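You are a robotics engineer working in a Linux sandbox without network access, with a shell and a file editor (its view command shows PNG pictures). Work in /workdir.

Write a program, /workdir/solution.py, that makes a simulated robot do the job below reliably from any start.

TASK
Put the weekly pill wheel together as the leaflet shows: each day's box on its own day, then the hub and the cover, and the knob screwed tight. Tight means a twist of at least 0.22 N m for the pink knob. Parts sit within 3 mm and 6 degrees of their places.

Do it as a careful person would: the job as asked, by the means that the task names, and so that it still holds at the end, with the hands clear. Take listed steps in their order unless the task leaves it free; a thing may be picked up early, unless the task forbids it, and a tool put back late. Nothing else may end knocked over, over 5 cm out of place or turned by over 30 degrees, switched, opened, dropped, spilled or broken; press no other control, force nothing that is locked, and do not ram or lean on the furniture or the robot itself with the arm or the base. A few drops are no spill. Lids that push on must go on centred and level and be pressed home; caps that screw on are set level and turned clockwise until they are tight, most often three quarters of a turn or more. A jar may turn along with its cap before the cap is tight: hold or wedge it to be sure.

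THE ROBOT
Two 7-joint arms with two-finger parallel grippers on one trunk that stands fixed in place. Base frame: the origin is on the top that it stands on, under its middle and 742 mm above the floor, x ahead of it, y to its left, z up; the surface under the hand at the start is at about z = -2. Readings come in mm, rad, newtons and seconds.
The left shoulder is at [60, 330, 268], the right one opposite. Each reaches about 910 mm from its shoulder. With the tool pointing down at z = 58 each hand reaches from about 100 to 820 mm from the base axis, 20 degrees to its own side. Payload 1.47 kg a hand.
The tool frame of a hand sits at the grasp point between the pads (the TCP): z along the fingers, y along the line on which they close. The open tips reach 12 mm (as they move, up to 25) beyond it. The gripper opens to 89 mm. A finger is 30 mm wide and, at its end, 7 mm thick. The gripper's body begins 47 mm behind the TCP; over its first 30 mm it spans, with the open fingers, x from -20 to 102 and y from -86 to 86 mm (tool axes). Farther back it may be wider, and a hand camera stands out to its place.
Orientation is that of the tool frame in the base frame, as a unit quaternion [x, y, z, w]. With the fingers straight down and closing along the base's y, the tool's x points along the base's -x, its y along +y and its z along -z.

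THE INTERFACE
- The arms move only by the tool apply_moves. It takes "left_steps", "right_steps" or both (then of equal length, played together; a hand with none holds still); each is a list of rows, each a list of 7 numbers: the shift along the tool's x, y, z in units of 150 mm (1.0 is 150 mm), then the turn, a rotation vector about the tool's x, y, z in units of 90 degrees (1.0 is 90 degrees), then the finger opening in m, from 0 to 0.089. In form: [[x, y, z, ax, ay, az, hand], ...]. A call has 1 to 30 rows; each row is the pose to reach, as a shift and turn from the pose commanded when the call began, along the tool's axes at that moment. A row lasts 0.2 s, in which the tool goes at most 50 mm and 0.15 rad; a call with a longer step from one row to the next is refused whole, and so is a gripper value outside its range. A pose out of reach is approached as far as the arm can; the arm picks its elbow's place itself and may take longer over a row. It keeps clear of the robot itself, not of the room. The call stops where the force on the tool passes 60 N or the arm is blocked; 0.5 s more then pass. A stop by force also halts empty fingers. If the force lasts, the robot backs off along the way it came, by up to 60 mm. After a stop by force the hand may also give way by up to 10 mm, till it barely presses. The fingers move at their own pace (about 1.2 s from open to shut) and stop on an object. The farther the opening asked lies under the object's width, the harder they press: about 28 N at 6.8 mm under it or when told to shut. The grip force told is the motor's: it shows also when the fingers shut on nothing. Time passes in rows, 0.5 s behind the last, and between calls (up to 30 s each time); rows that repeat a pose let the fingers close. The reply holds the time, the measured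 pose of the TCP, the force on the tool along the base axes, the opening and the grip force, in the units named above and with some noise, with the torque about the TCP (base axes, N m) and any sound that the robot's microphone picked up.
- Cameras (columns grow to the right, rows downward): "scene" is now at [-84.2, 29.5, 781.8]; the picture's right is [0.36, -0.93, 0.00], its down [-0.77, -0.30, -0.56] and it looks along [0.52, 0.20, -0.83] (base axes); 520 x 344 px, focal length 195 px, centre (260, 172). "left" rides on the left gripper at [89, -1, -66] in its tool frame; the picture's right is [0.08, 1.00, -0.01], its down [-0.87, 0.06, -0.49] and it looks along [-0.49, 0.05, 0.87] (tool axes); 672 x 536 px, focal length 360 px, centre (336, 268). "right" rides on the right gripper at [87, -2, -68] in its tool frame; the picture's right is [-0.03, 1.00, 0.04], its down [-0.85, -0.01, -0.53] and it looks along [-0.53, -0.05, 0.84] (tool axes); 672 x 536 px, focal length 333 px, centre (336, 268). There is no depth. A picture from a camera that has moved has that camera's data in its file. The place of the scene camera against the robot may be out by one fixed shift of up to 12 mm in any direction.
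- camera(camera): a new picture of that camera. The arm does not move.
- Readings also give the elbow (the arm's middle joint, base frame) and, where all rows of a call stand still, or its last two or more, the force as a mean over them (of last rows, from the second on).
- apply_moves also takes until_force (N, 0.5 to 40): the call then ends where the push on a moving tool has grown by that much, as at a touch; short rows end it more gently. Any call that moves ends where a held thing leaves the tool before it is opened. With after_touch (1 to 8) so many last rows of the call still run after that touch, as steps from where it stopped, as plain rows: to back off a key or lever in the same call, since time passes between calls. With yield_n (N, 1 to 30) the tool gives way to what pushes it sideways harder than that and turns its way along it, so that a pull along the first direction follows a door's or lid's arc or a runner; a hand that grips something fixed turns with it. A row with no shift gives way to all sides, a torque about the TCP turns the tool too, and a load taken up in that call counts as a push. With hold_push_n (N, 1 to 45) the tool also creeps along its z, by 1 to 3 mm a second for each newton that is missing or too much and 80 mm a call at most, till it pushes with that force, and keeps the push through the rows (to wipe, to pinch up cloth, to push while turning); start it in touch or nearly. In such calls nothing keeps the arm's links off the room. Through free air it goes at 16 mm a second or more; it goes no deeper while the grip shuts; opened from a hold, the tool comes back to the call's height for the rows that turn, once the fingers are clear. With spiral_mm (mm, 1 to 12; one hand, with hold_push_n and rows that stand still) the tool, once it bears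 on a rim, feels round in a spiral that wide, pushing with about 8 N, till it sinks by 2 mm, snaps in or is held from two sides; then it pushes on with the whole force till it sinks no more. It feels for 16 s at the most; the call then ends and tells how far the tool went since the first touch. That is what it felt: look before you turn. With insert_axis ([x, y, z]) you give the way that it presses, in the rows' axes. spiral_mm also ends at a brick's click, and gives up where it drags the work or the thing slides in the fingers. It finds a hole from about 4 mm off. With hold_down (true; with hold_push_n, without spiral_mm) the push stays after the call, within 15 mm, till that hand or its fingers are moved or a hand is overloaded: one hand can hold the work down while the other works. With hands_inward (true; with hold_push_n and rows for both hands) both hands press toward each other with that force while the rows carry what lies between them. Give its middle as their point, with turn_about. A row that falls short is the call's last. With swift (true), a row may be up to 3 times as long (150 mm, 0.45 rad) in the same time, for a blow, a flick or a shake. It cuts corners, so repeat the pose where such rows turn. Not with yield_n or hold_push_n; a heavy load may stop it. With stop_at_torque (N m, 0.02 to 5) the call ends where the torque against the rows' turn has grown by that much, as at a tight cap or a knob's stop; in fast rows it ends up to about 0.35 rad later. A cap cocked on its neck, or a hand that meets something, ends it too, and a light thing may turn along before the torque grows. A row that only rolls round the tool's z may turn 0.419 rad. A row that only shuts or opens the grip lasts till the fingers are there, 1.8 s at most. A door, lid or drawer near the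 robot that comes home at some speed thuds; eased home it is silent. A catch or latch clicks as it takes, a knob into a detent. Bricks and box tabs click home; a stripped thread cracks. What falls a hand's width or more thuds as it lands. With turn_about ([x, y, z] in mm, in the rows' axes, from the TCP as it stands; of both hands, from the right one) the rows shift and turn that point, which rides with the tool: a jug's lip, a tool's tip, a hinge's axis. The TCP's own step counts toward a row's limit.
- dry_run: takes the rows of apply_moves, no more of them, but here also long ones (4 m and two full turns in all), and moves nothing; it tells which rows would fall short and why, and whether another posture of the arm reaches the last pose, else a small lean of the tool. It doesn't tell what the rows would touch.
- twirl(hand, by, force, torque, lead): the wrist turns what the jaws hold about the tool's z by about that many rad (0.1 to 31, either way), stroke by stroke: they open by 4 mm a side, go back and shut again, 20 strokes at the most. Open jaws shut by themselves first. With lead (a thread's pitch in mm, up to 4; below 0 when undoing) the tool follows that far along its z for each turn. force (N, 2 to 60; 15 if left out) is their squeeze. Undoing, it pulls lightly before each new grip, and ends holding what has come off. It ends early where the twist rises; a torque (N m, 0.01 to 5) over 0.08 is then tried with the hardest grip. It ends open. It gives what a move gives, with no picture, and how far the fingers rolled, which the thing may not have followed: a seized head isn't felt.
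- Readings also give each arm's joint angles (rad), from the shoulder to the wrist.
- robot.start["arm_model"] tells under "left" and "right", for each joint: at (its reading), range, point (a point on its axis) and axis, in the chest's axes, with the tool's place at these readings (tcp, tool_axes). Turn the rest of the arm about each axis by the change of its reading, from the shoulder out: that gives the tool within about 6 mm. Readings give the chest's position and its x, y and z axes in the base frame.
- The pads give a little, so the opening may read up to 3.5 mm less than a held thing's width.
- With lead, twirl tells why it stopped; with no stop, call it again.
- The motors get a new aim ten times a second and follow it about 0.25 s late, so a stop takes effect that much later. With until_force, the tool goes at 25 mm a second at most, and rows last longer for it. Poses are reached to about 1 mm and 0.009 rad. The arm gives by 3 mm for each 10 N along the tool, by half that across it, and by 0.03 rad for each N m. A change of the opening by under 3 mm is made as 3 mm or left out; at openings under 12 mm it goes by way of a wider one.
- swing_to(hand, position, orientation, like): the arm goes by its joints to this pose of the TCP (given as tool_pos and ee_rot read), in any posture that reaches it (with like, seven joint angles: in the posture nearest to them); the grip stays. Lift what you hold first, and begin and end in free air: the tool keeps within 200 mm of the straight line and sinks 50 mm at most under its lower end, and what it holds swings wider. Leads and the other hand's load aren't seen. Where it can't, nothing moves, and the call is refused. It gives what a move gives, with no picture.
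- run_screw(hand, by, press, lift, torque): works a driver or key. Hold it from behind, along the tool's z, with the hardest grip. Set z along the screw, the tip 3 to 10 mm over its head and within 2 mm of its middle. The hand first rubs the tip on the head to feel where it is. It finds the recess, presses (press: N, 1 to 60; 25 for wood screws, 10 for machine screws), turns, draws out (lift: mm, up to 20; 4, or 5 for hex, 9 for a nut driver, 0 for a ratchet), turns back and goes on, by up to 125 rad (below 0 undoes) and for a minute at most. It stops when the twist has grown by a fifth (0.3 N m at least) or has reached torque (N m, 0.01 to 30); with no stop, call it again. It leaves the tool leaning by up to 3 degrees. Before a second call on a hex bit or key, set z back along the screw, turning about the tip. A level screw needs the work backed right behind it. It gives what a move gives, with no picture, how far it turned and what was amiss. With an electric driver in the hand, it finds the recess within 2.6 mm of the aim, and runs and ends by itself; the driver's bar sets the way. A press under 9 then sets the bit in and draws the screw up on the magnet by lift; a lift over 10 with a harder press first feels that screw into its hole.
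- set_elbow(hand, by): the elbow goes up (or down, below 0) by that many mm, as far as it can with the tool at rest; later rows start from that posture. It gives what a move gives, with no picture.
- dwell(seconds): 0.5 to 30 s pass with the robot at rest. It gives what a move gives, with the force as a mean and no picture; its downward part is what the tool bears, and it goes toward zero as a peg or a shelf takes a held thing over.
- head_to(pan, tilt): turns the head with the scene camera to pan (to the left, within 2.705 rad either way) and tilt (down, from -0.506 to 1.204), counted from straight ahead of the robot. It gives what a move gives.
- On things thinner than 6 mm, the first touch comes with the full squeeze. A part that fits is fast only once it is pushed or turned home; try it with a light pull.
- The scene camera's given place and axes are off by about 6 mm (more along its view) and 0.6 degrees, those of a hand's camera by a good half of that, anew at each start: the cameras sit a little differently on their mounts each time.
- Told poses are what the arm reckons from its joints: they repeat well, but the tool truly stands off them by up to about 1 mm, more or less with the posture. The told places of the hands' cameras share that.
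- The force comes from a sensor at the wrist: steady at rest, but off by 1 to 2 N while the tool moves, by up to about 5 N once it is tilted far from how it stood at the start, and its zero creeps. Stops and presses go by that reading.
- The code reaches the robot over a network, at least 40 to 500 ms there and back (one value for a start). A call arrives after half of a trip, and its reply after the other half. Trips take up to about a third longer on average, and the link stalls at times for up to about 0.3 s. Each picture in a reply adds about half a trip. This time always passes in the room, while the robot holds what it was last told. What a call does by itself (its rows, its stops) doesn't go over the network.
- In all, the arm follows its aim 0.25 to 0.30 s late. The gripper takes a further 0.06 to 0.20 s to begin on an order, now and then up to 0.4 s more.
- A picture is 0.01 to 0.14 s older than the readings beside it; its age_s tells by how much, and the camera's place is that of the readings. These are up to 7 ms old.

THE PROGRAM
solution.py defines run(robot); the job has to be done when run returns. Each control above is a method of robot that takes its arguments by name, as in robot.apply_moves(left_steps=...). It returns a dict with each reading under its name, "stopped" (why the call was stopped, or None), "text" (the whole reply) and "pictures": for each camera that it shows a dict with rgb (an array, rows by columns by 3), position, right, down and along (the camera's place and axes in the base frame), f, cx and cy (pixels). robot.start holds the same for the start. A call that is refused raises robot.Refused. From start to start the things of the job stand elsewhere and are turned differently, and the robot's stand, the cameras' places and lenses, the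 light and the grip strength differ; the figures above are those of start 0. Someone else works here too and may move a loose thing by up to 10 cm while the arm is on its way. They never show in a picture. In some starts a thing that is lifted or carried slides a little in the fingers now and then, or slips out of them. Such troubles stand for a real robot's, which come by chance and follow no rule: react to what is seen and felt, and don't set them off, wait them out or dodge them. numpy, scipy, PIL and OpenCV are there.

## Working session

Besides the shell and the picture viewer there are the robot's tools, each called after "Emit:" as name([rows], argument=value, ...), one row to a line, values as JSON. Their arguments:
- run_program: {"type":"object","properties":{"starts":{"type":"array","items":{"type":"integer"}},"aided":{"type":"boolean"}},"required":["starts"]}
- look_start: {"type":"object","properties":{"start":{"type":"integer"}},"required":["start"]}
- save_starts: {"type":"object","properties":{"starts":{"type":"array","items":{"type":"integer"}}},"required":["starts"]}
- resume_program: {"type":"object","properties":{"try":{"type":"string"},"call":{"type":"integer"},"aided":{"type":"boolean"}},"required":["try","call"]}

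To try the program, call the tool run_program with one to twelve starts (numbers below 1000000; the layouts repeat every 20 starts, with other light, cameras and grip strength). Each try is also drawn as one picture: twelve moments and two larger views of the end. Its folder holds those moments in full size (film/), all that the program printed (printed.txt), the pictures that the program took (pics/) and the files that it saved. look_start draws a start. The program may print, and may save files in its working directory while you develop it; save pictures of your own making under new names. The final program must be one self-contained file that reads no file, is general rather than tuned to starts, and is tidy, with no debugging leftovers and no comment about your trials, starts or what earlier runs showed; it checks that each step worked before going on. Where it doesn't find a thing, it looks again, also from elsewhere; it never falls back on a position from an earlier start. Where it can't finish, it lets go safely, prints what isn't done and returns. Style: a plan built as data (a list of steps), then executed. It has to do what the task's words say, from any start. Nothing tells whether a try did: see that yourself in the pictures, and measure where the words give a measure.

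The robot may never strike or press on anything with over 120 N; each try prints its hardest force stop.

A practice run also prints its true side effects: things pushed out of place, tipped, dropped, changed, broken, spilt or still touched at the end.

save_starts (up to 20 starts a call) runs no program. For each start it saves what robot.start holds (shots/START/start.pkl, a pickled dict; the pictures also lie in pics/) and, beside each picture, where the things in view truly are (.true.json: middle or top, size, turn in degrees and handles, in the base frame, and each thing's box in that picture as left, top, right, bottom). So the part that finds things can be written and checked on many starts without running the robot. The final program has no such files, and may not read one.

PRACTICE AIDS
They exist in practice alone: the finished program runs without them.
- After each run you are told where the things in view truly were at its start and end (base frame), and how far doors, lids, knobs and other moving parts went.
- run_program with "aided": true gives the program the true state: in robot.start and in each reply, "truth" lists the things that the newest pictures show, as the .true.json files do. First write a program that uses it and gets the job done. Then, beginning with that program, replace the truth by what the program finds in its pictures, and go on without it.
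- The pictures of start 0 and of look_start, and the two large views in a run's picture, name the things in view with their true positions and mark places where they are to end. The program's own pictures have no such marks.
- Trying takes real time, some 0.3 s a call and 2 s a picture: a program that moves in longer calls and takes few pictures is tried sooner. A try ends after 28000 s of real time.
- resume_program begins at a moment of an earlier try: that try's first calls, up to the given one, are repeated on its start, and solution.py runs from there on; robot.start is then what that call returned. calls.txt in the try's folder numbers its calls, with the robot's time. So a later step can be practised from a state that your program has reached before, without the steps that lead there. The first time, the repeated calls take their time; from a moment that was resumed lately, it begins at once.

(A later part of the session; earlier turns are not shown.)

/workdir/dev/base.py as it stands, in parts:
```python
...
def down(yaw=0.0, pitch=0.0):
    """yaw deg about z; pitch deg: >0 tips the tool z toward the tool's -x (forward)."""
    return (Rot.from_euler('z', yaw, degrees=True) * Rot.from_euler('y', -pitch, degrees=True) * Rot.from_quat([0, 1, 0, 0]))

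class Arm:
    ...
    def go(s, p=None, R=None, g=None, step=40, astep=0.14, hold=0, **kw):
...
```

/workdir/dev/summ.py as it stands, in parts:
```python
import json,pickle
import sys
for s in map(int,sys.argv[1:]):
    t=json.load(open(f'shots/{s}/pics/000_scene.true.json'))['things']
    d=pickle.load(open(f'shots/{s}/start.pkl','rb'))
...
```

View /tmp/a.png

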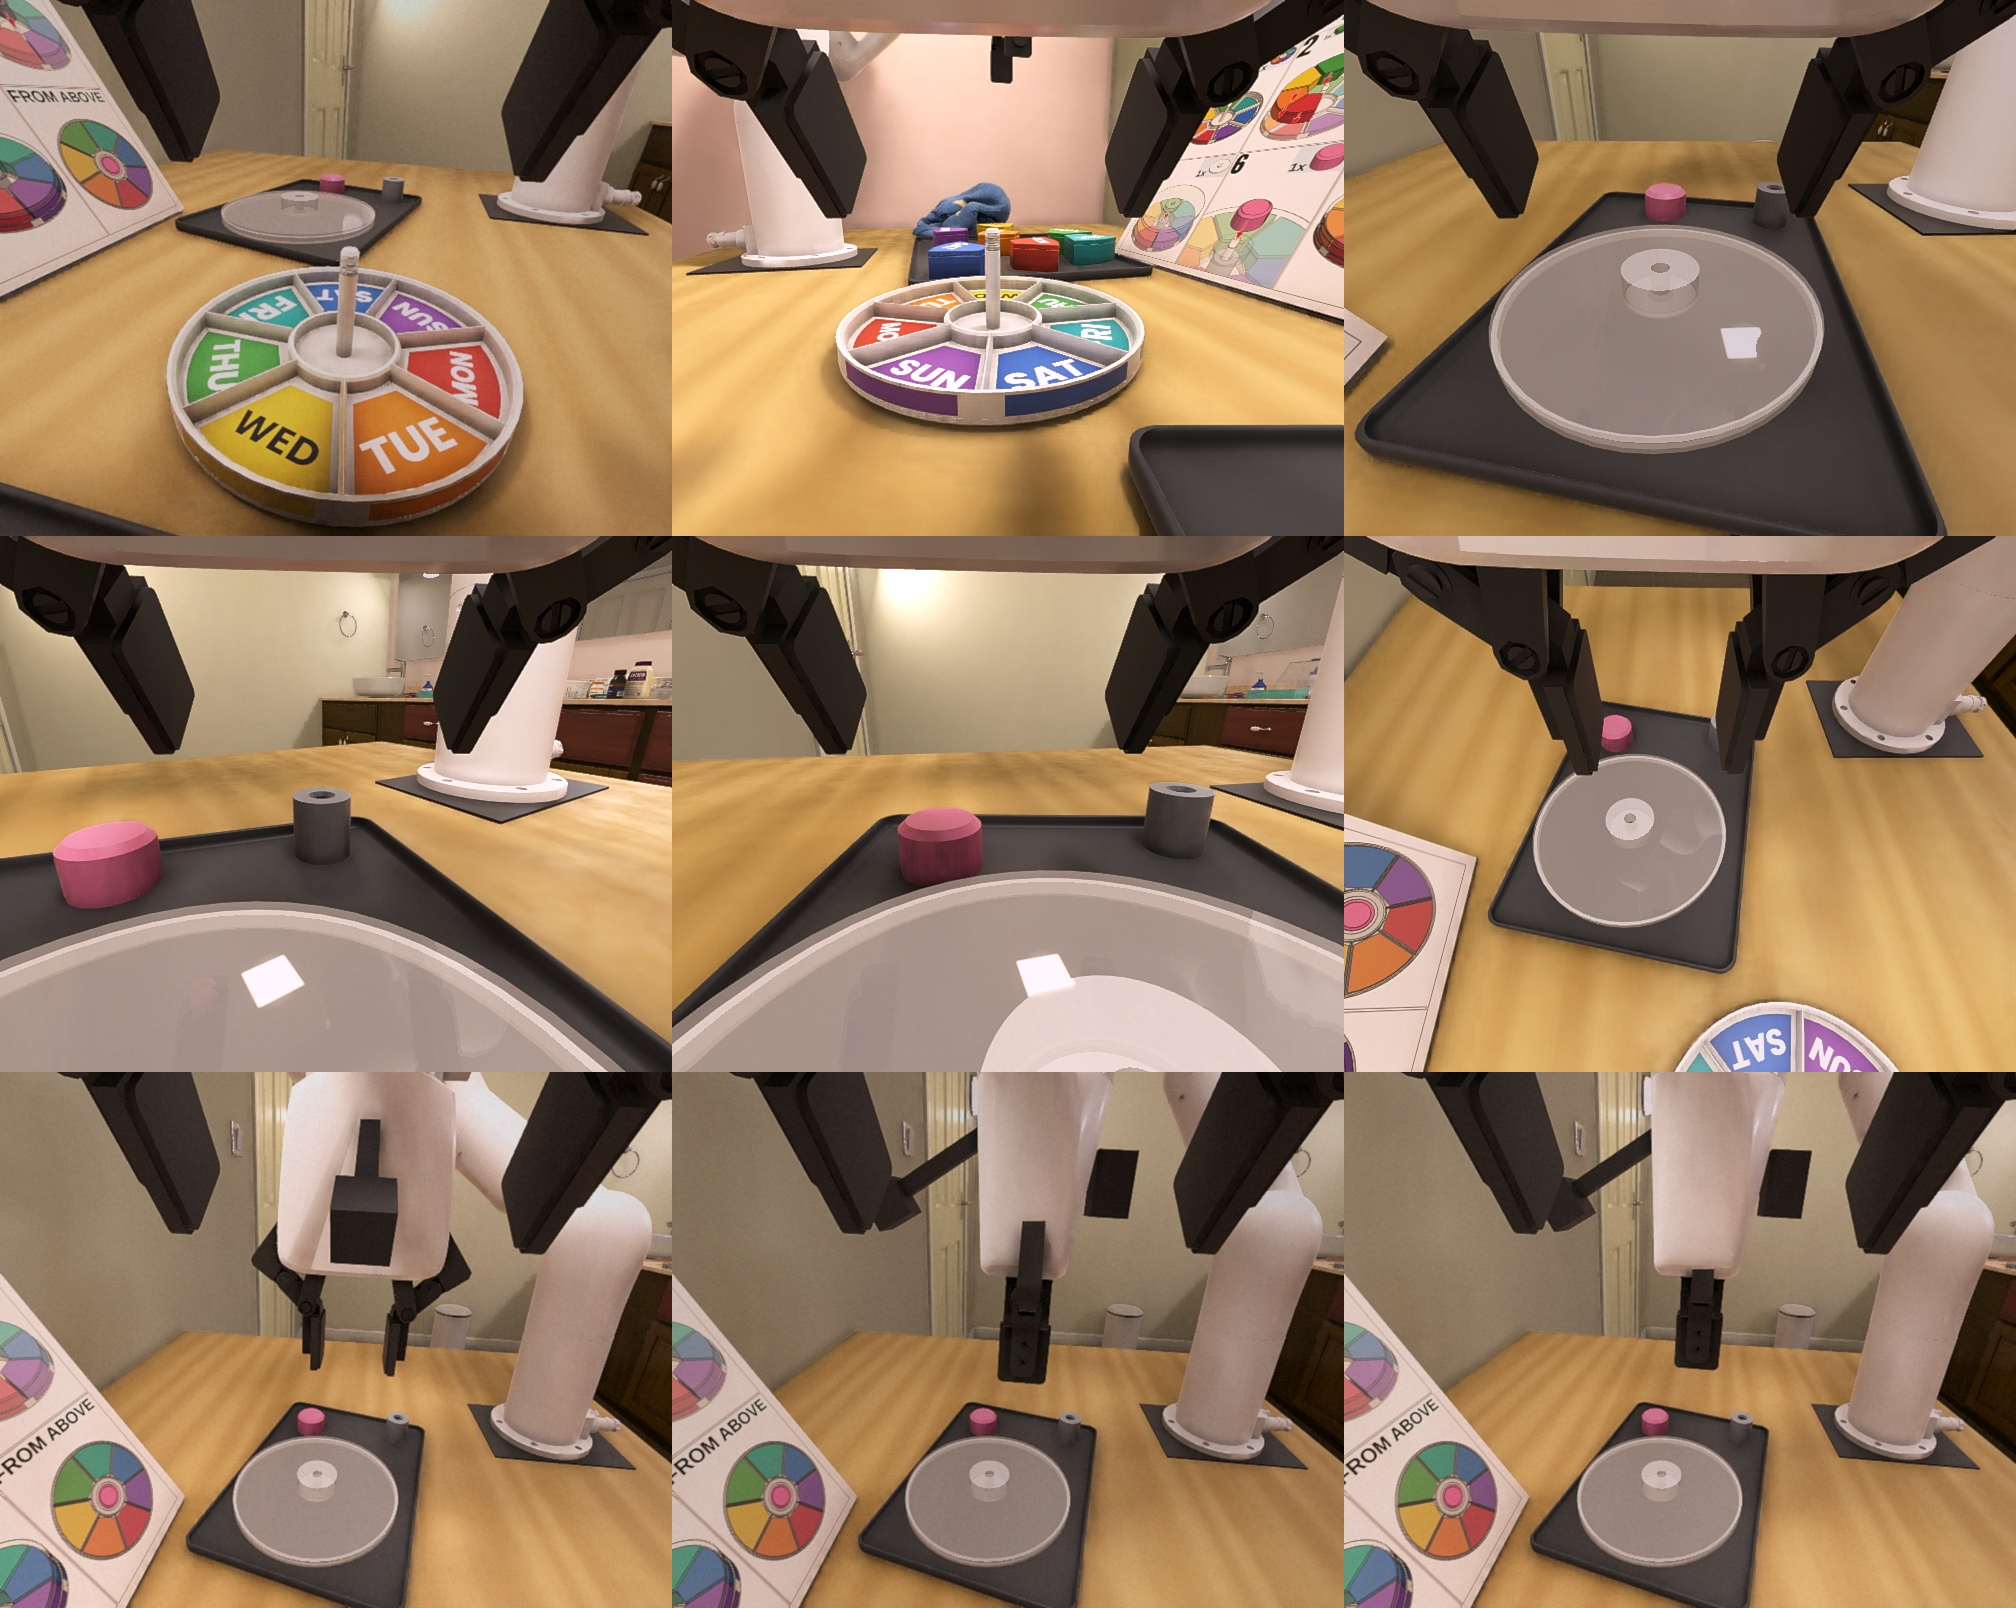

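```bash
cd /workdir && cat > dev/vis0.py <<'E'
import pickle, numpy as np, cv2
from scipy.spatial.transform import Rotation as Rot
from scipy.optimize import least_squares
from scipy.ndimage import map_coordinates
class V:
    def __init__(s, f):
        d = pickle.load(open(f, 'rb')); s.name, c = list(d['pictures'].items())[0]
        s.rgb = c['rgb']; s.p0 = np.array(c['position']); s.R0 = Rot.from_matrix(np.array([c['right'], c['down'], c['along']]).T).as_matrix()
        s.f, s.c = c['f'], np.array([c['cx'], c['cy']]); s.set(np.zeros(6)); s.d = d
        s.img = s.rgb.astype(np.float32)
    def set(s, e):
        s.p = s.p0 + s.R0 @ e[:3]; s.R = s.R0 @ Rot.from_rotvec(e[3:6] / 100).as_matrix()
        s.k = e[6] / 100 if len(e) > 6 else 0; s.ff = s.f * (1 + (e[7] / 100 if len(e) > 7 else 0))
    def proj(s, P):
        q = (P - s.p) @ s.R; u = q[..., :2] / q[..., 2:]
        u = u * (1 + s.k * (u ** 2).sum(-1, keepdims=True))
        return u * s.ff + s.c - 0.5
    def samp(s, uv):
        return np.stack([map_coordinates(s.img[..., k], [uv[..., 1], uv[..., 0]], order=1, cval=0) for k in range(3)], -1)
    def rect(s, c, half, ppm, yaw=0):
        a = np.arange(-half, half, 1 / ppm); X, Y = np.meshgrid(a, -a)
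        P = Rot.from_euler('z', yaw).apply(np.stack([X, Y, 0 * X], -1).reshape(-1, 3)).reshape(*X.shape, 3) + c
        return s.samp(s.proj(P)).astype(np.uint8)
E
cat > dev/m1.py <<'E'
from vis0 import *
D='/workdir/runs/003_start0/'
names=['Ld0','Ld70','Ld140','Ld210','Ld280','Lds280','Ldt200','Rd0','Rd90','Rd180','Rd270']
vs=[V(D+n+'.pkl') for n in names]
# params: x,y,z,yaw, ri, ro, ang half, offset ; cams
def model(p):
    x,y,z,yaw,ri,ro,ha,off=p[:8]
    P=[];N=[];K=[]
    for k in range(7):
        a0=yaw-k*2*np.pi/7
        for r,sg,n in((ri,-1,5),(ro,1,12)):
            for a in np.linspace(-.27,.27,n):
                u=np.array([np.cos(a0+a),np.sin(a0+a),0]);P.append(r*u);N.append(sg*u);K.append(a0)
        for sg in(-1,1):
            a=a0+sg*ha;u=np.array([np.cos(a),np.sin(a),0]);n=sg*np.array([-u[1],u[0],0])
            for r in np.linspace(37,73,10): P.append(r*u-off*n);N.append(n);K.append(a0)
    return np.array(P)+[x,y,z],np.array(N),np.array(K)
p=np.r_[255,46,1,np.radians(-91-90-7),33,77,np.radians(21),0,np.zeros(16)]
def setc(p):
    for v in vs: v.set(p[8:16] if v.name=='left' else p[16:24])
for it,w in enumerate([6,4,3,2,1.5,1.5]):
    setc(p);P,N,K=model(p);obs=[]
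    for v in vs:
        Q=P+N*1.5;Q=Q+(v.p-Q)*(10/(v.p[2]-p[2]))-np.r_[p[:2],0]
        r=np.hypot(Q[:,0],Q[:,1]);a=np.abs((np.arctan2(Q[:,1],Q[:,0])-K+np.pi)%(2*np.pi)-np.pi)
        ok=(r>27)&(r<81)&(r*np.sin(np.pi/7-a)>1)
        t=np.linspace(-w,w,41);uv=v.proj(P[:,None]+N[:,None]*t[None,:,None]);c=v.samp(uv)
        ok&=(uv.min((1,2))>2)&(uv[...,0].max(1)<669)&(uv[...,1].max(1)<533)&(c.max(-1).min(1)>60)
        ch=(c.max(-1)-c.min(-1))/(c.max(-1)+1) if w>2 else -c.min(-1)
        g=-np.gradient(cv2.GaussianBlur(ch,(0,1),2),axis=1);i=g.argmax(1);ok&=(i>1)&(i<39)
        j=np.arange(len(P));i=np.clip(i,1,39);a,b,cc=g[j,i-1],g[j,i],g[j,i+1];tt=t[i]+(t[1]-t[0])*.5*(a-cc)/(a-2*b+cc-1e-9)
        m=v.proj(P+N*tt[:,None]);T=np.cross(N,[0,0,1]);d=v.proj(P+T*.1)-v.proj(P);n=np.stack([d[:,1],-d[:,0]],1);n/=np.linalg.norm(n,axis=1)[:,None]
        obs.append((ok,m[ok],n[ok]))
    def res(p,split=False):
        setc(p);P,_,_=model(p)
        r=[((v.proj(P[ok])-m)*n).sum(1) for v,(ok,m,n) in zip(vs,obs)]
        return r if split else np.concatenate(r+[p[8:]*.05])
    p=least_squares(res,p,loss='soft_l1',f_scale=.3,x_scale='jac').x
    print(w,[(len(r),round(float(np.median(abs(r))),2)) for r in res(p,True)])
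np.set_printoptions(suppress=True,precision=2)
print(p[:8],np.degrees(p[[3,6]]));print(p[8:16],p[16:])
np.save('/tmp/p.npy',p)
setc(p)
cv2.imwrite('/tmp/a.png',np.hstack([vs[6].rect(np.r_[p[:2],p[2]+9],90,5,p[3]),vs[1].rect(np.r_[p[:2],p[2]+9],90,5,p[3])])[...,::-1])
E
cd dev && python3 m1.py
```

```text
6 [(196, 3.01), (207, 2.05), (197, 2.72), (205, 1.72), (193, 2.5), (144, 3.2), (256, 2.5), (205, 0.86), (204, 0.85), (201, 0.6), (200, 1.08)]
4 [(216, 1.93), (226, 1.67), (214, 1.64), (228, 1.47), (210, 1.75), (151, 1.78), (251, 1.74), (221, 0.73), (222, 1.0), (218, 0.73), (219, 1.0)]
3 [(215, 1.34), (224, 1.37), (216, 1.29), (223, 1.14), (210, 1.29), (150, 1.54), (248, 1.21), (220, 0.6), (217, 0.98), (217, 0.61), (217, 0.9)]
2 [(212, 0.99), (218, 1.13), (215, 1.13), (221, 0.93), (210, 0.96), (150, 0.97), (245, 1.1), (216, 0.58), (213, 0.74), (214, 0.5), (216, 0.62)]
1.5 [(209, 0.76), (215, 0.79), (214, 0.82), (215, 0.81), (207, 0.72), (148, 0.94), (249, 1.01), (219, 0.5), (216, 0.68), (217, 0.44), (218, 0.6)]
1.5 [(210, 0.65), (223, 0.85), (209, 0.68), (219, 0.75), (207, 0.66), (147, 0.9), (248, 0.9), (221, 0.49), (220, 0.66), (220, 0.39), (219, 0.64)]
[255.33  46.11   4.6   -3.2   33.2   77.15   0.32  -1.37] [-183.5    18.08]
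[ 0.12  1.63  5.68  0.98 -1.11 -1.02 -7.53  0.42] [ -2.06  -0.2   23.66  -1.5    3.72  -7.51  -7.82 -13.66]
```

View /tmp/a.png

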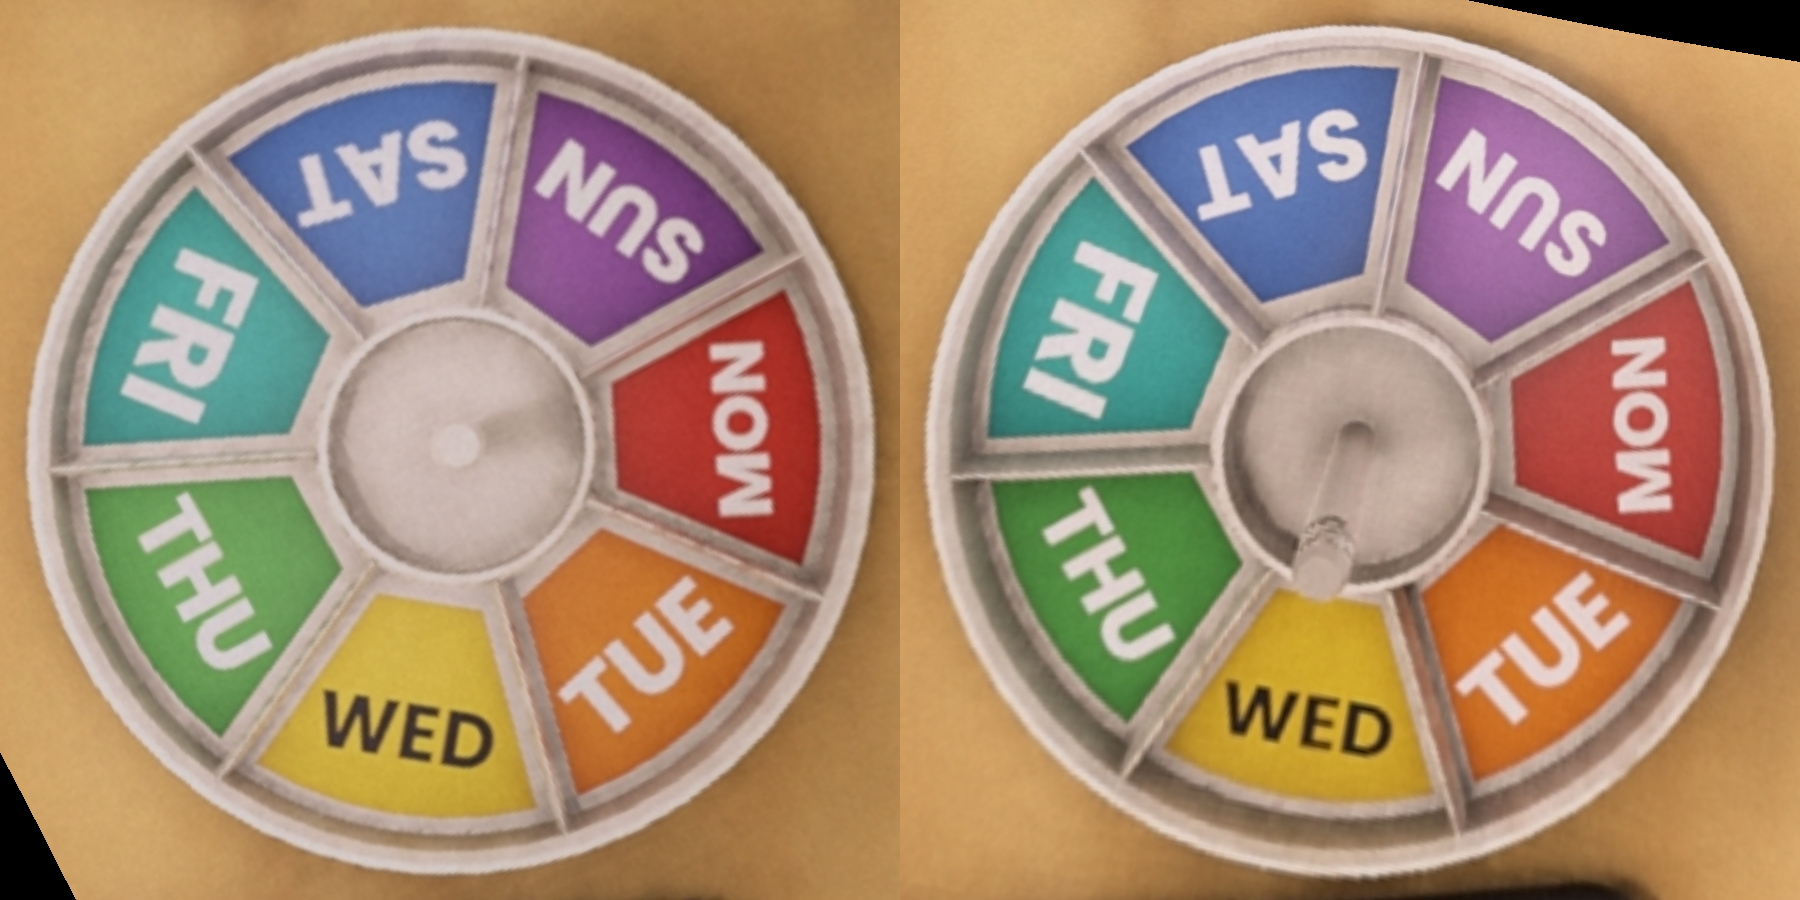

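```bash
cd /workdir/dev && python3 - <<'E'
s=open('m1.py').read()
s=s.replace("u=np.array([np.cos(a0+a),np.sin(a0+a),0]);P.append(r*u);N.append(sg*u);K.append(a0)","u=np.array([np.cos(a0+a),np.sin(a0+a),0]);u0=np.array([np.cos(a0),np.sin(a0),0]);P.append(r*u if sg>0 else r*u0+a*25*np.cross([0,0,1],u0));N.append(u if sg>0 else -u0);K.append(a0)")
s=s.replace("np.radians(-91-90-7),33,77,np.radians(21),0,","np.radians(-181),34,77,np.pi/7,4,").replace("[6,4,3,2,1.5,1.5]","[4,4,3,3,2,1.5,1.5,1]")
s=s.replace("p[8:]*.05]","p[8:]*np.array(W*2)]").replace("D='/","import sys\nW=eval(sys.argv[1])\nD='/")
s=s.replace("    print(w,[","print(w,[")
open('m1.py','w').write(s)
E
python3 m1.py "[.1]*3+[.3]*3+[.1,.1]";  python3 m1.py "[.1]*3+[.3]*3+[.1,1000]"; python3 m1.py "[.1]*3+[.3]*3+[1000,1000]"
```

```text
1 [(201, 0.22), (206, 0.23), (201, 0.22), (208, 0.16), (200, 0.29), (152, 0.18), (259, 0.13), (211, 0.29), (205, 0.36), (216, 0.21), (206, 0.19)]
[255.33  46.07   3.8   -3.15  33.48  77.2    0.45   4.45] [-180.6    25.74]
[-1.64 -0.9   4.13  0.29 -0.44 -0.51 -0.28 -0.38] [ 0.79  1.88 -5.11 -0.02  0.05  0.24  0.47  0.35]
1 [(201, 0.21), (206, 0.22), (201, 0.23), (207, 0.18), (200, 0.29), (152, 0.2), (259, 0.14), (202, 0.3), (205, 0.35), (216, 0.21), (206, 0.18)]
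[255.33  46.07   3.82  -3.15  33.43  77.06   0.45   4.44] [-180.6    25.73]
[-1.64 -0.75  3.6   0.38 -0.45 -0.5   0.18 -0.  ] [ 0.84  1.76 -4.05 -0.05  0.04  0.23  0.19  0.  ]
1 [(201, 0.2), (206, 0.23), (201, 0.23), (207, 0.17), (200, 0.28), (152, 0.2), (259, 0.15), (202, 0.31), (205, 0.36), (216, 0.21), (206, 0.2)]
[255.32  46.07   3.81  -3.15  33.43  77.09   0.45   4.43] [-180.6    25.73]
[-1.64 -0.77  3.62  0.37 -0.45 -0.49  0.   -0.  ] [ 0.86  1.71 -4.02 -0.08  0.02  0.23  0.   -0.  ]
```

```bash
cd /workdir/dev && cat > m2.py <<'E'
from vis0 import *
from scipy.ndimage import maximum_filter
np.set_printoptions(suppress=True,precision=2)
D='/workdir/runs/003_start0/'
p=np.load('/tmp/p.npy')
def L(names,D=D):
    vs=[V(D+n+'.pkl') for n in names]
    for v in vs:
        v.set(p[8:16] if v.name=='left' else p[16:24])
        g=cv2.GaussianBlur(v.img,(0,0),.7)
        v.gx=cv2.Sobel(g,-1,1,0)/8;v.gy=cv2.Sobel(g,-1,0,1)/8
    return vs
def score(vs,c,r,z,n=90):
    a=np.linspace(0,2*np.pi,n,endpoint=False);u=np.stack([np.cos(a),np.sin(a),0*a],1);t=np.cross([0,0,1],u)
    P=np.r_[c,0]+r[...,None,None]*u+z[...,None,None]*np.array([0,0,1.]);S=0
    for v in vs:
        uv=v.proj(P);d=v.proj(P+t*.1)-uv;d/=np.linalg.norm(d,axis=-1,keepdims=True)
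        m=uv.reshape(-1,n,2).astype(np.float32)
        gx=cv2.remap(v.gx,m[...,0],m[...,1],cv2.INTER_LINEAR).reshape(*uv.shape[:-1],3);gy=cv2.remap(v.gy,m[...,0],m[...,1],cv2.INTER_LINEAR).reshape(*uv.shape[:-1],3)
        S=S+np.sqrt(np.linalg.norm(gx*d[...,1:]-gy*d[...,:1],axis=-1)).mean(-1)
    return S/len(vs)
def peaks(vs,c,rr,zz,k=6,st=.15):
    r,z=np.meshgrid(np.arange(*rr,st),np.arange(*zz,st*1.5));S=score(vs,c,r,z)
    pk=np.argwhere((S==maximum_filter(S,9)));pk=sorted(pk,key=lambda i:-S[tuple(i)])[:k]
    print([(round(float(r[tuple(i)]),2),round(float(z[tuple(i)]),2),round(float(S[tuple(i)]),2)) for i in pk])
def centre(vs,c,r,z):
    from scipy.optimize import minimize
    o=minimize(lambda q:-score(vs,q[:2],np.array([q[2]]),np.array([q[3]]))[0],np.r_[c,r,z],method='Nelder-Mead',options=dict(initial_simplex=np.r_[c,r,z]+np.vstack([np.zeros(4),np.eye(4)*.5])));print('centre',o.x,o.fun);return o.x[:2]
def side(v,c,zr,half,ppm):
    d=np.r_[c,0]-v.p;d[2]=0;d/=np.linalg.norm(d);t=np.cross(d,[0,0,1])
    X,Z=np.meshgrid(np.arange(-half,half,1/ppm),np.arange(zr[1],zr[0],-1/ppm))
    im=v.samp(v.proj(np.r_[c,0]+X[...,None]*t+Z[...,None]*np.array([0,0,1]))).astype(np.uint8).copy()
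    for z in range(int(np.ceil(zr[0]/5))*5,zr[1],5): cv2.putText(im,f'-{z}',(0,int((zr[1]-z)*ppm)+4),0,.4,(0,0,255))
    return im
if __name__=='__main__':
    vs=L(['Ld0','Ld70','Ld140','Ld210','Ld280','Lds280','Ldt200','Rd0','Rd90','Rd180','Rd270','Rds'])
    peaks(vs,p[:2],(76,88),(-5,20));peaks(vs,p[:2],(20,32),(-2,20));peaks(vs,p[:2],(1,7),(50,70))
    ims=[side(vs[-1],p[:2],(0,70),12,10),side(vs[5],p[:2],(0,70),12,10)]
    vs=L(['Rc270','Rc180','Rc90','Rcs','Rown45']);c=centre(vs,[356,-175],19.4,26);print('cover')
    peaks(vs,c,(76,88),(-2,16));peaks(vs,c,(14,24),(0,30));peaks(vs,c,(2,12),(0,30))
    ims.append(side(vs[3],c,(-20,50),25,10))
    vs=L(['Rhs','Rh120','Rh240','Rks']);c=centre(vs,[264,-285],14,32);print('hub');peaks(vs,c,(2,17),(22,36));peaks(vs,c,(10,17),(-2,6),2)
    ims.append(side(vs[0],c,(-20,50),20,10))
    vs=L(['Rhs','Rk120','Rk240','Rks']);c=centre(vs,[378,-288],14.5,25);print('knob');peaks(vs,c,(10,20),(-2,30))
    ims.append(side(vs[3],c,(-20,50),22,10))
    cv2.imwrite('/tmp/a.png',np.hstack(ims)[...,::-1])
    vs=L(['Lb90','Lb180','Lb270'])
    cv2.imwrite('/tmp/b.png',np.hstack([v.rect(np.array([330,207,31.3]),42,7,np.radians(87)) for v in vs])[...,::-1])
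E
python3 m2.py
```

```text
[(83.8, 14.57, 7.35), (77.05, 3.77, 6.0), (80.35, 12.1, 5.67), (80.2, 4.22, 4.69), (84.85, 6.7, 4.49), (85.75, -2.75, 4.46)]
[(26.15, 12.18, 6.05), (28.1, 12.63, 4.67), (28.7, 10.83, 4.58), (28.4, 7.45, 4.43), (27.2, 2.5, 4.16), (29.3, 4.75, 4.14)]
[(4.6, 60.58, 4.72), (3.4, 63.05, 4.62), (4.6, 51.13, 3.5), (1.75, 65.75, 3.43), (4.6, 53.15, 3.33), (4.6, 55.4, 3.31)]
centre [ 356.58 -175.35   20.46   25.75] -6.344575953489418
cover
[(83.8, 8.58, 7.24), (83.5, 12.18, 6.85), (80.95, 8.35, 4.82), (80.35, 13.08, 4.54), (80.05, 16.0, 4.39), (81.25, 2.95, 3.94)]
[(20.45, 25.65, 6.34), (18.8, 9.67, 2.86), (19.4, 8.1, 2.85), (17.15, 13.5, 2.52), (18.05, 17.32, 2.39), (17.6, 15.75, 2.37)]
[(4.85, 25.65, 6.84), (2.0, 18.67, 5.18), (3.65, 29.02, 3.88), (4.85, 11.25, 3.34), (6.65, 7.42, 2.71), (2.6, 9.22, 2.67)]
centre [ 264.42 -284.86   14.07   31.81] -5.287661635078065
hub
[(6.35, 31.9, 5.49), (4.85, 28.98, 5.27), (14.0, 31.9, 5.25), (2.75, 33.25, 3.85), (2.0, 30.1, 3.78), (2.0, 27.85, 3.47)]
[(13.9, 1.6, 2.4), (11.5, 0.25, 1.89)]
centre [ 378.73 -288.71   15.     24.35] -2.3126310243460315
knob
[(18.1, 20.95, 2.55), (16.9, 20.73, 2.44), (14.95, 24.33, 2.31), (13.0, 23.65, 1.95), (17.05, 16.23, 1.84), (17.35, -0.65, 1.79)]
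```

View /tmp/a.png

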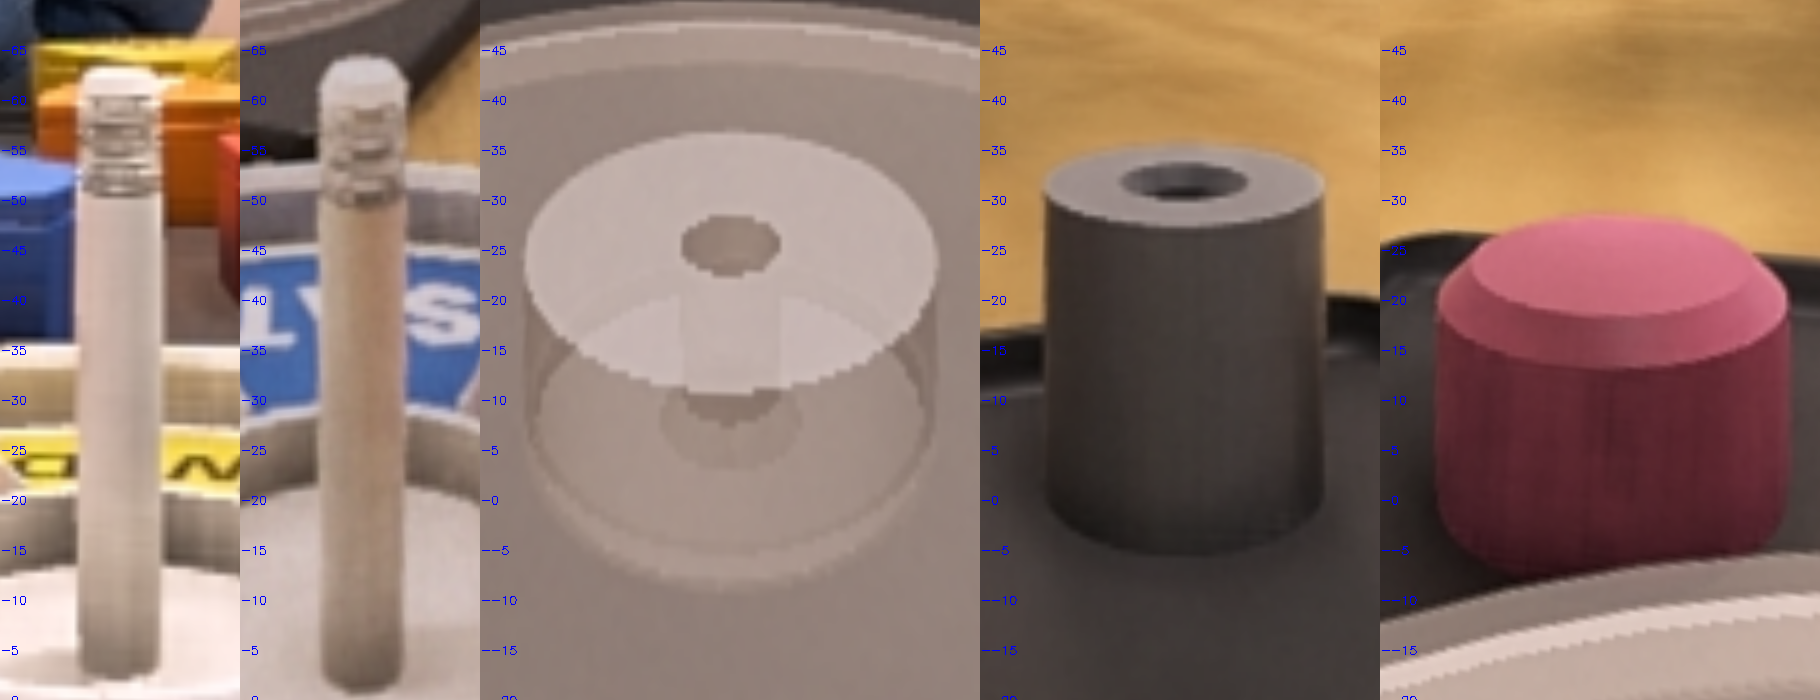

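View /tmp/b.png

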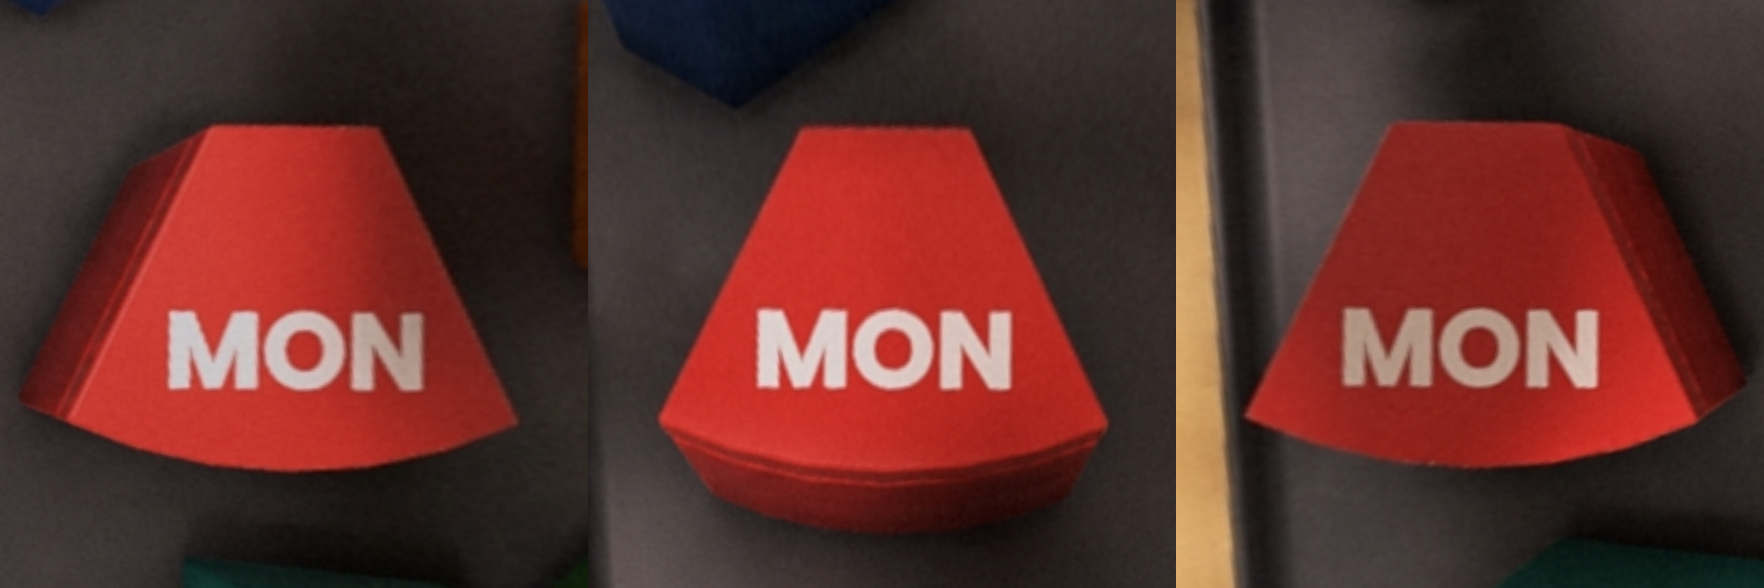

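```bash
cd /workdir && cat > dev/dist.py <<'E'
import json,numpy as np,cv2
def outline(s):
    a=np.linspace(-.428,.428,9);return np.vstack([[[27.5,11.7],[27.5,-11.7]],np.c_[73.7*np.cos(a),73.7*np.sin(a)]])*s-[50.6*s,0]
def rot(a): return np.array([[np.cos(a),-np.sin(a)],[np.sin(a),np.cos(a)]])
def dense(P): return np.vstack([np.linspace(P[i],P[(i+1)%len(P)],30) for i in range(len(P))])
for s in range(20):
    T={}
    for c in('scene','left','right'): T.update({x['name']:x for x in json.load(open(f'shots/{s}/pics/000_{c}.true.json'))['things']})
    sc=T['pill wheel dish']['size'][0]/156
    B=[x for n,x in T.items() if n.endswith('day box')]
    lf=T['pill wheel leaflet'];n=rot(np.radians(lf['yaw']+90))[:,0];t=rot(np.radians(lf['yaw']+90))[:,1]
    def dl(x):
        d=np.array(x['centre'][:2])-lf['centre'][:2];return int(np.hypot(-d@n-96,max(0,abs(d@t)-210)))
    O=[dense(outline(sc)@rot(np.radians(b['yaw']-90)).T+b['centre'][:2]) for b in B]
    room=[]
    for i,b in enumerate(B):
        q=(np.vstack([o for j,o in enumerate(O) if j!=i])-b['centre'][:2])@rot(np.radians(b['yaw']-90));q=q[abs(q[:,1])<16]
        room.append(int(abs(q[:,0]).min()-23*sc) if len(q) else 99)
    print(s,len(B),'near L',sorted(int(np.hypot(b['centre'][0]-60,b['centre'][1]-330)) for b in B)[:3],'R',[int(np.hypot(T[n]['centre'][0]-60,T[n]['centre'][1]+330)) for n in('gray hub','clear cover','pink knob')],'leaf',min(map(dl,B)),[dl(T[n]) for n in('pill wheel dish','clear cover','pink knob')],'room',sorted(room)[:4])
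E
python3 dev/dist.py
cat dev/base.py > solution.py; cat >> solution.py <<'E'
def run(robot):
    L, R = Arm(robot, 'left'), Arm(robot, 'right')
    def say(A, tag):
        o = A.last; n = A.n
        print(tag, 'err', (np.array(o[n + '_tool_pos']) - A.p).round(0), round(np.degrees((Rot.from_quat(o[n + '_ee_rot']) * A.R.inv()).magnitude())), 'q', np.round(o[n + '_joint angles'], 1), 'elb', np.round(o[n + '_elbow']))
    np.set_printoptions(suppress=True)
    L.go([300, 400, 330], g=60)
    R.go([330, -200, 200], g=60)
    for yaw in (0, -60, -120, -180, -240, -300):
        R.go([320, -100, 90], down(yaw)); say(R, f'{yaw} mid')
        R.go([250, -340, 80]); say(R, f'{yaw} 190')
        R.go([192, -358, 70]); say(R, f'{yaw} 135')
        R.go([320, 50, 110]); say(R, f'{yaw} dish')
    R.go([170, -120, 110], down(-180), g=0)
    R.go([170, -120, 40]); o = R.go([170, -120, 10], step=1.5, until_force=3); R.say('touch0'); print(o['stopped'])
    R.last = robot.dwell(seconds=0.5); R.say('rest')
    R.go([170, -120, 40], g=46, hold=4); o = R.go([170, -120, 10], step=1.5, until_force=3); R.say('touch46')
    R.go([170, -120, 40], g=70, hold=4); o = R.go([170, -120, 10], step=5, until_force=3); R.say('touch70')
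    R.go([170, -120, 100])
E
```

```text
0 7 near L [188, 238, 252] R [208, 334, 293] leaf 64 [220, 132, 203] room [12, 20, 25, 30]
1 7 near L [179, 203, 247] R [202, 288, 279] leaf 103 [132, 206, 190] room [14, 15, 29, 30]
2 7 near L [204, 252, 263] R [198, 327, 326] leaf 93 [118, 146, 197] room [22, 24, 26, 38]
3 7 near L [196, 204, 275] R [186, 264, 255] leaf 67 [207, 189, 227] room [25, 32, 32, 56]
4 7 near L [166, 176, 245] R [134, 222, 246] leaf 115 [190, 180, 211] room [15, 18, 26, 31]
5 7 near L [188, 239, 277] R [279, 331, 392] leaf 57 [213, 221, 263] room [22, 42, 42, 43]
6 7 near L [191, 265, 265] R [153, 240, 247] leaf 60 [182, 143, 191] room [16, 29, 44, 44]
7 7 near L [139, 180, 210] R [251, 309, 364] leaf 109 [106, 206, 195] room [10, 10, 24, 27]
8 7 near L [218, 232, 290] R [284, 408, 385] leaf 58 [210, 145, 181] room [12, 24, 26, 47]
9 7 near L [181, 230, 271] R [307, 348, 372] leaf 84 [112, 172, 247] room [12, 17, 20, 24]
10 7 near L [159, 189, 227] R [244, 328, 359] leaf 94 [203, 133, 174] room [17, 21, 21, 30]
11 7 near L [167, 173, 232] R [204, 294, 302] leaf 92 [162, 140, 159] room [15, 26, 30, 31]
12 7 near L [256, 256, 319] R [237, 314, 300] leaf 73 [102, 155, 163] room [11, 20, 25, 39]
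13 7 near L [243, 273, 286] R [197, 199, 268] leaf 73 [186, 165, 175] room [13, 13, 20, 24]
14 7 near L [175, 212, 235] R [268, 343, 334] leaf 78 [138, 148, 182] room [16, 18, 28, 29]
15 7 near L [154, 222, 235] R [274, 338, 343] leaf 93 [153, 144, 181] room [14, 15, 19, 31]
16 7 near L [249, 257, 300] R [234, 315, 329] leaf 53 [223, 202, 223] room [17, 26, 27, 63]
17 7 near L [193, 225, 256] R [250, 309, 329] leaf 69 [127, 177, 180] room [12, 16, 23, 31]
18 7 near L [217, 225, 287] R [292, 397, 376] leaf 54 [155, 151, 146] room [16, 19, 25, 37]
19 7 near L [168, 191, 239] R [218, 250, 307] leaf 57 [212, 188, 180] room [13, 16, 17, 30]
```

Emit:
run_program(starts=[0], aided=true)

```text
start 0: the program ran to its end; ended at 85 s after 35 calls; force stops 0; side effects: none; picture: runs/005_start0/film.png
truly, at the start (base frame, mm): pill wheel dish middle [255.0, 46.0, 30.0], turned -91.0 degrees; red day box middle [330.0, 207.0, 17.0], turned 87.0 degrees; orange day box middle [311.0, 299.0, 17.0], turned -120.0 degrees; yellow day box middle [328.0, 398.0, 17.0], turned -176.0 degrees; green day box middle [400.0, 290.0, 17.0], turned 131.0 degrees; teal day box middle [402.0, 229.0, 17.0], turned 16.0 degrees; blue day box middle [249.0, 185.0, 17.0], turned -122.0 degrees; purple day box middle [248.0, 347.0, 17.0], turned -94.0 degrees; gray hub middle [264.0, -285.0, 17.0], turned 76.0 degrees; clear cover middle [356.0, -175.0, 14.0], turned 21.0 degrees; pink knob middle [352.0, -305.0, 13.0], turned 150.0 degrees; pill wheel leaflet middle [571.0, 63.0, 131.0], turned -87.0 degrees; cover tray middle [344.0, -201.0, 3.0], turned -103.0 degrees; day box tray middle [320.0, 297.0, 4.0], turned -89.0 degrees; blue pajama top middle [287.0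, 577.0, 28.0], its own corners (two of the hem, then the upper outer ends) [[311.0, 588.0, 10.0], [289.0, 596.0, -1.0], [223.0, 662.0, -1.0], [319.0, 479.0, 14.0]], the middle of its top edge [237.0, 557.0, 0.0], 22% lying open
truly, at the end (base frame, mm): pill wheel dish middle [255.0, 46.0, 30.0], turned -91.0 degrees; red day box middle [330.0, 207.0, 17.0], turned 87.0 degrees; orange day box middle [311.0, 299.0, 17.0], turned -120.0 degrees; yellow day box middle [328.0, 398.0, 17.0], turned -176.0 degrees; green day box middle [400.0, 290.0, 17.0], turned 131.0 degrees; teal day box middle [402.0, 229.0, 17.0], turned 16.0 degrees; blue day box middle [249.0, 185.0, 17.0], turned -122.0 degrees; purple day box middle [248.0, 347.0, 17.0], turned -94.0 degrees; clear cover middle [356.0, -175.0, 14.0], turned 21.0 degrees; cover tray middle [344.0, -201.0, 3.0], turned -103.0 degrees; day box tray middle [320.0, 297.0, 4.0], turned -89.0 degrees; blue pajama top middle [287.0, 577.0, 28.0], its own corners (two of the hem, then the upper outer ends) [[311.0, 588.0, 10.0], [289.0, 596.0, -1.0], [223.0, 662.0, -1.0], [319.0, 479.0, 14.0]], the middle of its top edge [237.0, 557.0, 0.0], 22% lying open; pill wheel leaflet middle [571.0, 63.0, 131.0], turned -87.0 degrees
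2.2 -1.  -1.4  2.6 -1.1  1.2  1.5] elb [ 241. -505.  426.]
-180 190 err [-2.  0. -0.] 0 q [ 0.8 -1.6 -1.2  3.1 -1.2  1.6  0.8] elb [-103. -578.  291.]
-180 135 err [25.  7.  4.] 0 q [ 0.7 -2.  -1.3  3.2 -1.3  2.   0.7] elb [-114. -542.  153.]
-180 dish err [ 2. -0. -0.] 0 q [ 2.8 -1.1 -1.5  2.1 -1.2  1.4  1.7] elb [ 325. -373.  398.]
-240 mid err [-1.  0. -1.] 0 q [ 2.2 -1.1 -1.4  2.6 -1.1  1.2  2.6] elb [ 243. -510.  420.]
-240 190 err [ 0. -0.  1.] 0 q [ 0.8 -1.6 -1.2  3.1 -1.2  1.6  1.8] elb [ -99. -581.  289.]
-240 135 err [22.  6.  5.] 1 q [ 0.7 -2.  -1.3  3.2 -1.3  2.   1.8] elb [-116. -541.  155.]
-240 dish err [ 1. -1.  0.] 0 q [ 2.8 -1.1 -1.5  2.1 -1.2  1.3  2.8] elb [ 322. -374.  403.]
-300 mid err [-1. -0. -1.] 0 q [ 1.6 -0.3 -0.9  2.7 -0.3  0.7  3.1] elb [ 103. -371.  560.]
-300 190 err [1. 0. 1.] 0 q [ 0.5 -1.1 -0.8  3.1 -0.8  1.1  2.6] elb [-134. -475.  441.]
-300 135 err [23.  6.  5.] 0 q [ 0.7 -2.  -1.3  3.2 -1.3  2.   2.8] elb [-117. -541.  155.]
-300 dish err [-1.  1. -1.] 0 q [ 1.2  0.1 -0.3  2.2  0.1  0.8  3. ] elb [ 104. -247.  550.]
STOP stopped in row 15 (right hand): the force on the tool changed by as much as was asked; the commanded pose now lies on the row's line, as far along as the tool got
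touch0 t 71.9 cmd [ 170.2 -119.6   22.5] pos [170.2, -119.6, 22.5] rerr [0. 0. 0.] F [0.3, -0.1, -0.1] T [0.0, 0.04, -0.01] gap 0.0 22.7 q [1.431, -0.293, -0.469, 3.056, -0.353, 0.372, 1.316]
stopped in row 15 (right hand): the force on the tool changed by as much as was asked; the commanded pose now lies on the row's line, as far along as the tool got
rest t 73.2 cmd [ 170.2 -119.6   22.5] pos [170.2, -119.6, 22.6] rerr [0. 0. 0.] F [0.3, -0.1, -0.2] T [0.0, 0.04, 0.0] gap 0.0 22.4 q [1.431, -0.295, -0.469, 3.056, -0.353, 0.372, 1.316]
STOP stopped in row 14 (right hand): the force on the tool changed by as much as was asked; the commanded pose now lies on the row's line, as far along as the tool got
touch46 t 79.5 cmd [ 169.7 -119.2   21.4] pos [169.7, -119.2, 21.4] rerr [0. 0. 0.] F [0.2, -0.4, -0.1] T [0.06, 0.02, -0.01] gap 45.5 0.1 q [1.426, -0.284, -0.452, 3.053, -0.344, 0.37, 1.319]
STOP stopped in row 6 (right hand): the force on the tool changed by as much as was asked; the commanded pose now lies on the row's line, as far along as the tool got
touch70 t 83.3 cmd [ 170.1 -118.8   17. ] pos [170.1, -118.8, 17.0] rerr [0. 0. 0.] F [0.1, -1.0, 1.6] T [0.11, 0.0, 0.0] gap 69.5 0.0 q [1.421, -0.251, -0.443, 3.053, -0.328, 0.337, 1.307]
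```

```bash
cd /workdir && cat $(ls -d runs/* | tail -1)/printed.txt | head -24 | cut -c1-200
```

```text
0 mid err [-1.  0. -0.] 0 q [ 0.9 -0.2 -0.2  2.7 -0.1  0.6 -2.4] elb [  70. -334.  566.]
0 190 err [ 0.  1. -1.] 0 q [ 0.3 -1.  -0.6  3.2 -0.6  0.9 -2.8] elb [-137. -422.  472.]
0 135 err [50. 16.  8.] 0 q [ 0.4 -1.1 -0.8  3.2 -0.8  1.1 -2.7] elb [-151. -463.  431.]
0 dish err [ 2. -1. -0.] 0 q [ 1.4  0.2 -0.4  2.2  0.1  0.8 -2.2] elb [  97. -244.  551.]
-60 mid err [-1.  1.  0.] 0 q [ 1.3 -0.2 -0.6  2.7 -0.2  0.6 -1.2] elb [  85. -351.  564.]
-60 190 err [-1.  0.  1.] 0 q [ 0.5 -1.1 -0.8  3.1 -0.8  1.1 -1.6] elb [-135. -467.  446.]
-60 135 err [23.  7.  6.] 0 q [ 0.7 -2.  -1.3  3.2 -1.3  2.  -1.4] elb [-116. -544.  160.]
-60 dish err [-1. -1. -2.] 0 q [ 2.8 -1.2 -1.5  2.1 -1.2  1.4 -0.3] elb [ 330. -374.  385.]
-120 mid err [ 2.  1. -0.] 0 q [ 2.2 -1.1 -1.4  2.6 -1.2  1.3  0.5] elb [ 251. -514.  404.]
-120 190 err [-2.  0.  1.] 0 q [ 0.8 -1.6 -1.2  3.1 -1.2  1.6 -0.3] elb [ -98. -582.  275.]
-120 135 err [23.  6.  5.] 0 q [ 0.7 -2.  -1.3  3.2 -1.3  2.  -0.3] elb [-114. -543.  155.]
-120 dish err [-1. -0.  0.] 0 q [ 2.8 -1.1 -1.5  2.2 -1.2  1.3  0.7] elb [ 322. -375.  401.]
-180 mid err [0. 1. 1.] 0 q [ 2.2 -1.  -1.4  2.6 -1.1  1.2  1.5] elb [ 241. -505.  426.]
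-180 190 err [-2.  0. -0.] 0 q [ 0.8 -1.6 -1.2  3.1 -1.2  1.6  0.8] elb [-103. -578.  291.]
-180 135 err [25.  7.  4.] 0 q [ 0.7 -2.  -1.3  3.2 -1.3  2.   0.7] elb [-114. -542.  153.]
-180 dish err [ 2. -0. -0.] 0 q [ 2.8 -1.1 -1.5  2.1 -1.2  1.4  1.7] elb [ 325. -373.  398.]
-240 mid err [-1.  0. -1.] 0 q [ 2.2 -1.1 -1.4  2.6 -1.1  1.2  2.6] elb [ 243. -510.  420.]
-240 190 err [ 0. -0.  1.] 0 q [ 0.8 -1.6 -1.2  3.1 -1.2  1.6  1.8] elb [ -99. -581.  289.]
-240 135 err [22.  6.  5.] 1 q [ 0.7 -2.  -1.3  3.2 -1.3  2.   1.8] elb [-116. -541.  155.]
-240 dish err [ 1. -1.  0.] 0 q [ 2.8 -1.1 -1.5  2.1 -1.2  1.3  2.8] elb [ 322. -374.  403.]
-300 mid err [-1. -0. -1.] 0 q [ 1.6 -0.3 -0.9  2.7 -0.3  0.7  3.1] elb [ 103. -371.  560.]
-300 190 err [1. 0. 1.] 0 q [ 0.5 -1.1 -0.8  3.1 -0.8  1.1  2.6] elb [-134. -475.  441.]
-300 135 err [23.  6.  5.] 0 q [ 0.7 -2.  -1.3  3.2 -1.3  2.   2.8] elb [-117. -541.  155.]
-300 dish err [-1.  1. -1.] 0 q [ 1.2  0.1 -0.3  2.2  0.1  0.8  3. ] elb [ 104. -247.  550.]
```

```bash
cd /workdir/dev && cat > m3.py <<'E'
from vis0 import *
ims=[]
for s in (13,19,6,0,2,5):
    d=pickle.load(open(f'../shots/{s}/start.pkl','rb'));pickle.dump({'pictures':{'scene':d['pictures']['scene']}},open('/tmp/s.pkl','wb'))
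    v=V('/tmp/s.pkl');im=v.rect(np.array([0,0,-5.]),1000,.33,-np.pi/2).copy()
    for y in(-700,-600,600,700): cv2.line(im,(int(330-y*.33),0),(int(330-y*.33),660),(255,0,0),1)
    ims.append(im[20:420])
cv2.imwrite('/tmp/a.png',np.vstack([np.hstack(ims[:3]),np.hstack(ims[3:])])[...,::-1])
E
python3 m3.py
```

```text
(no output)
```

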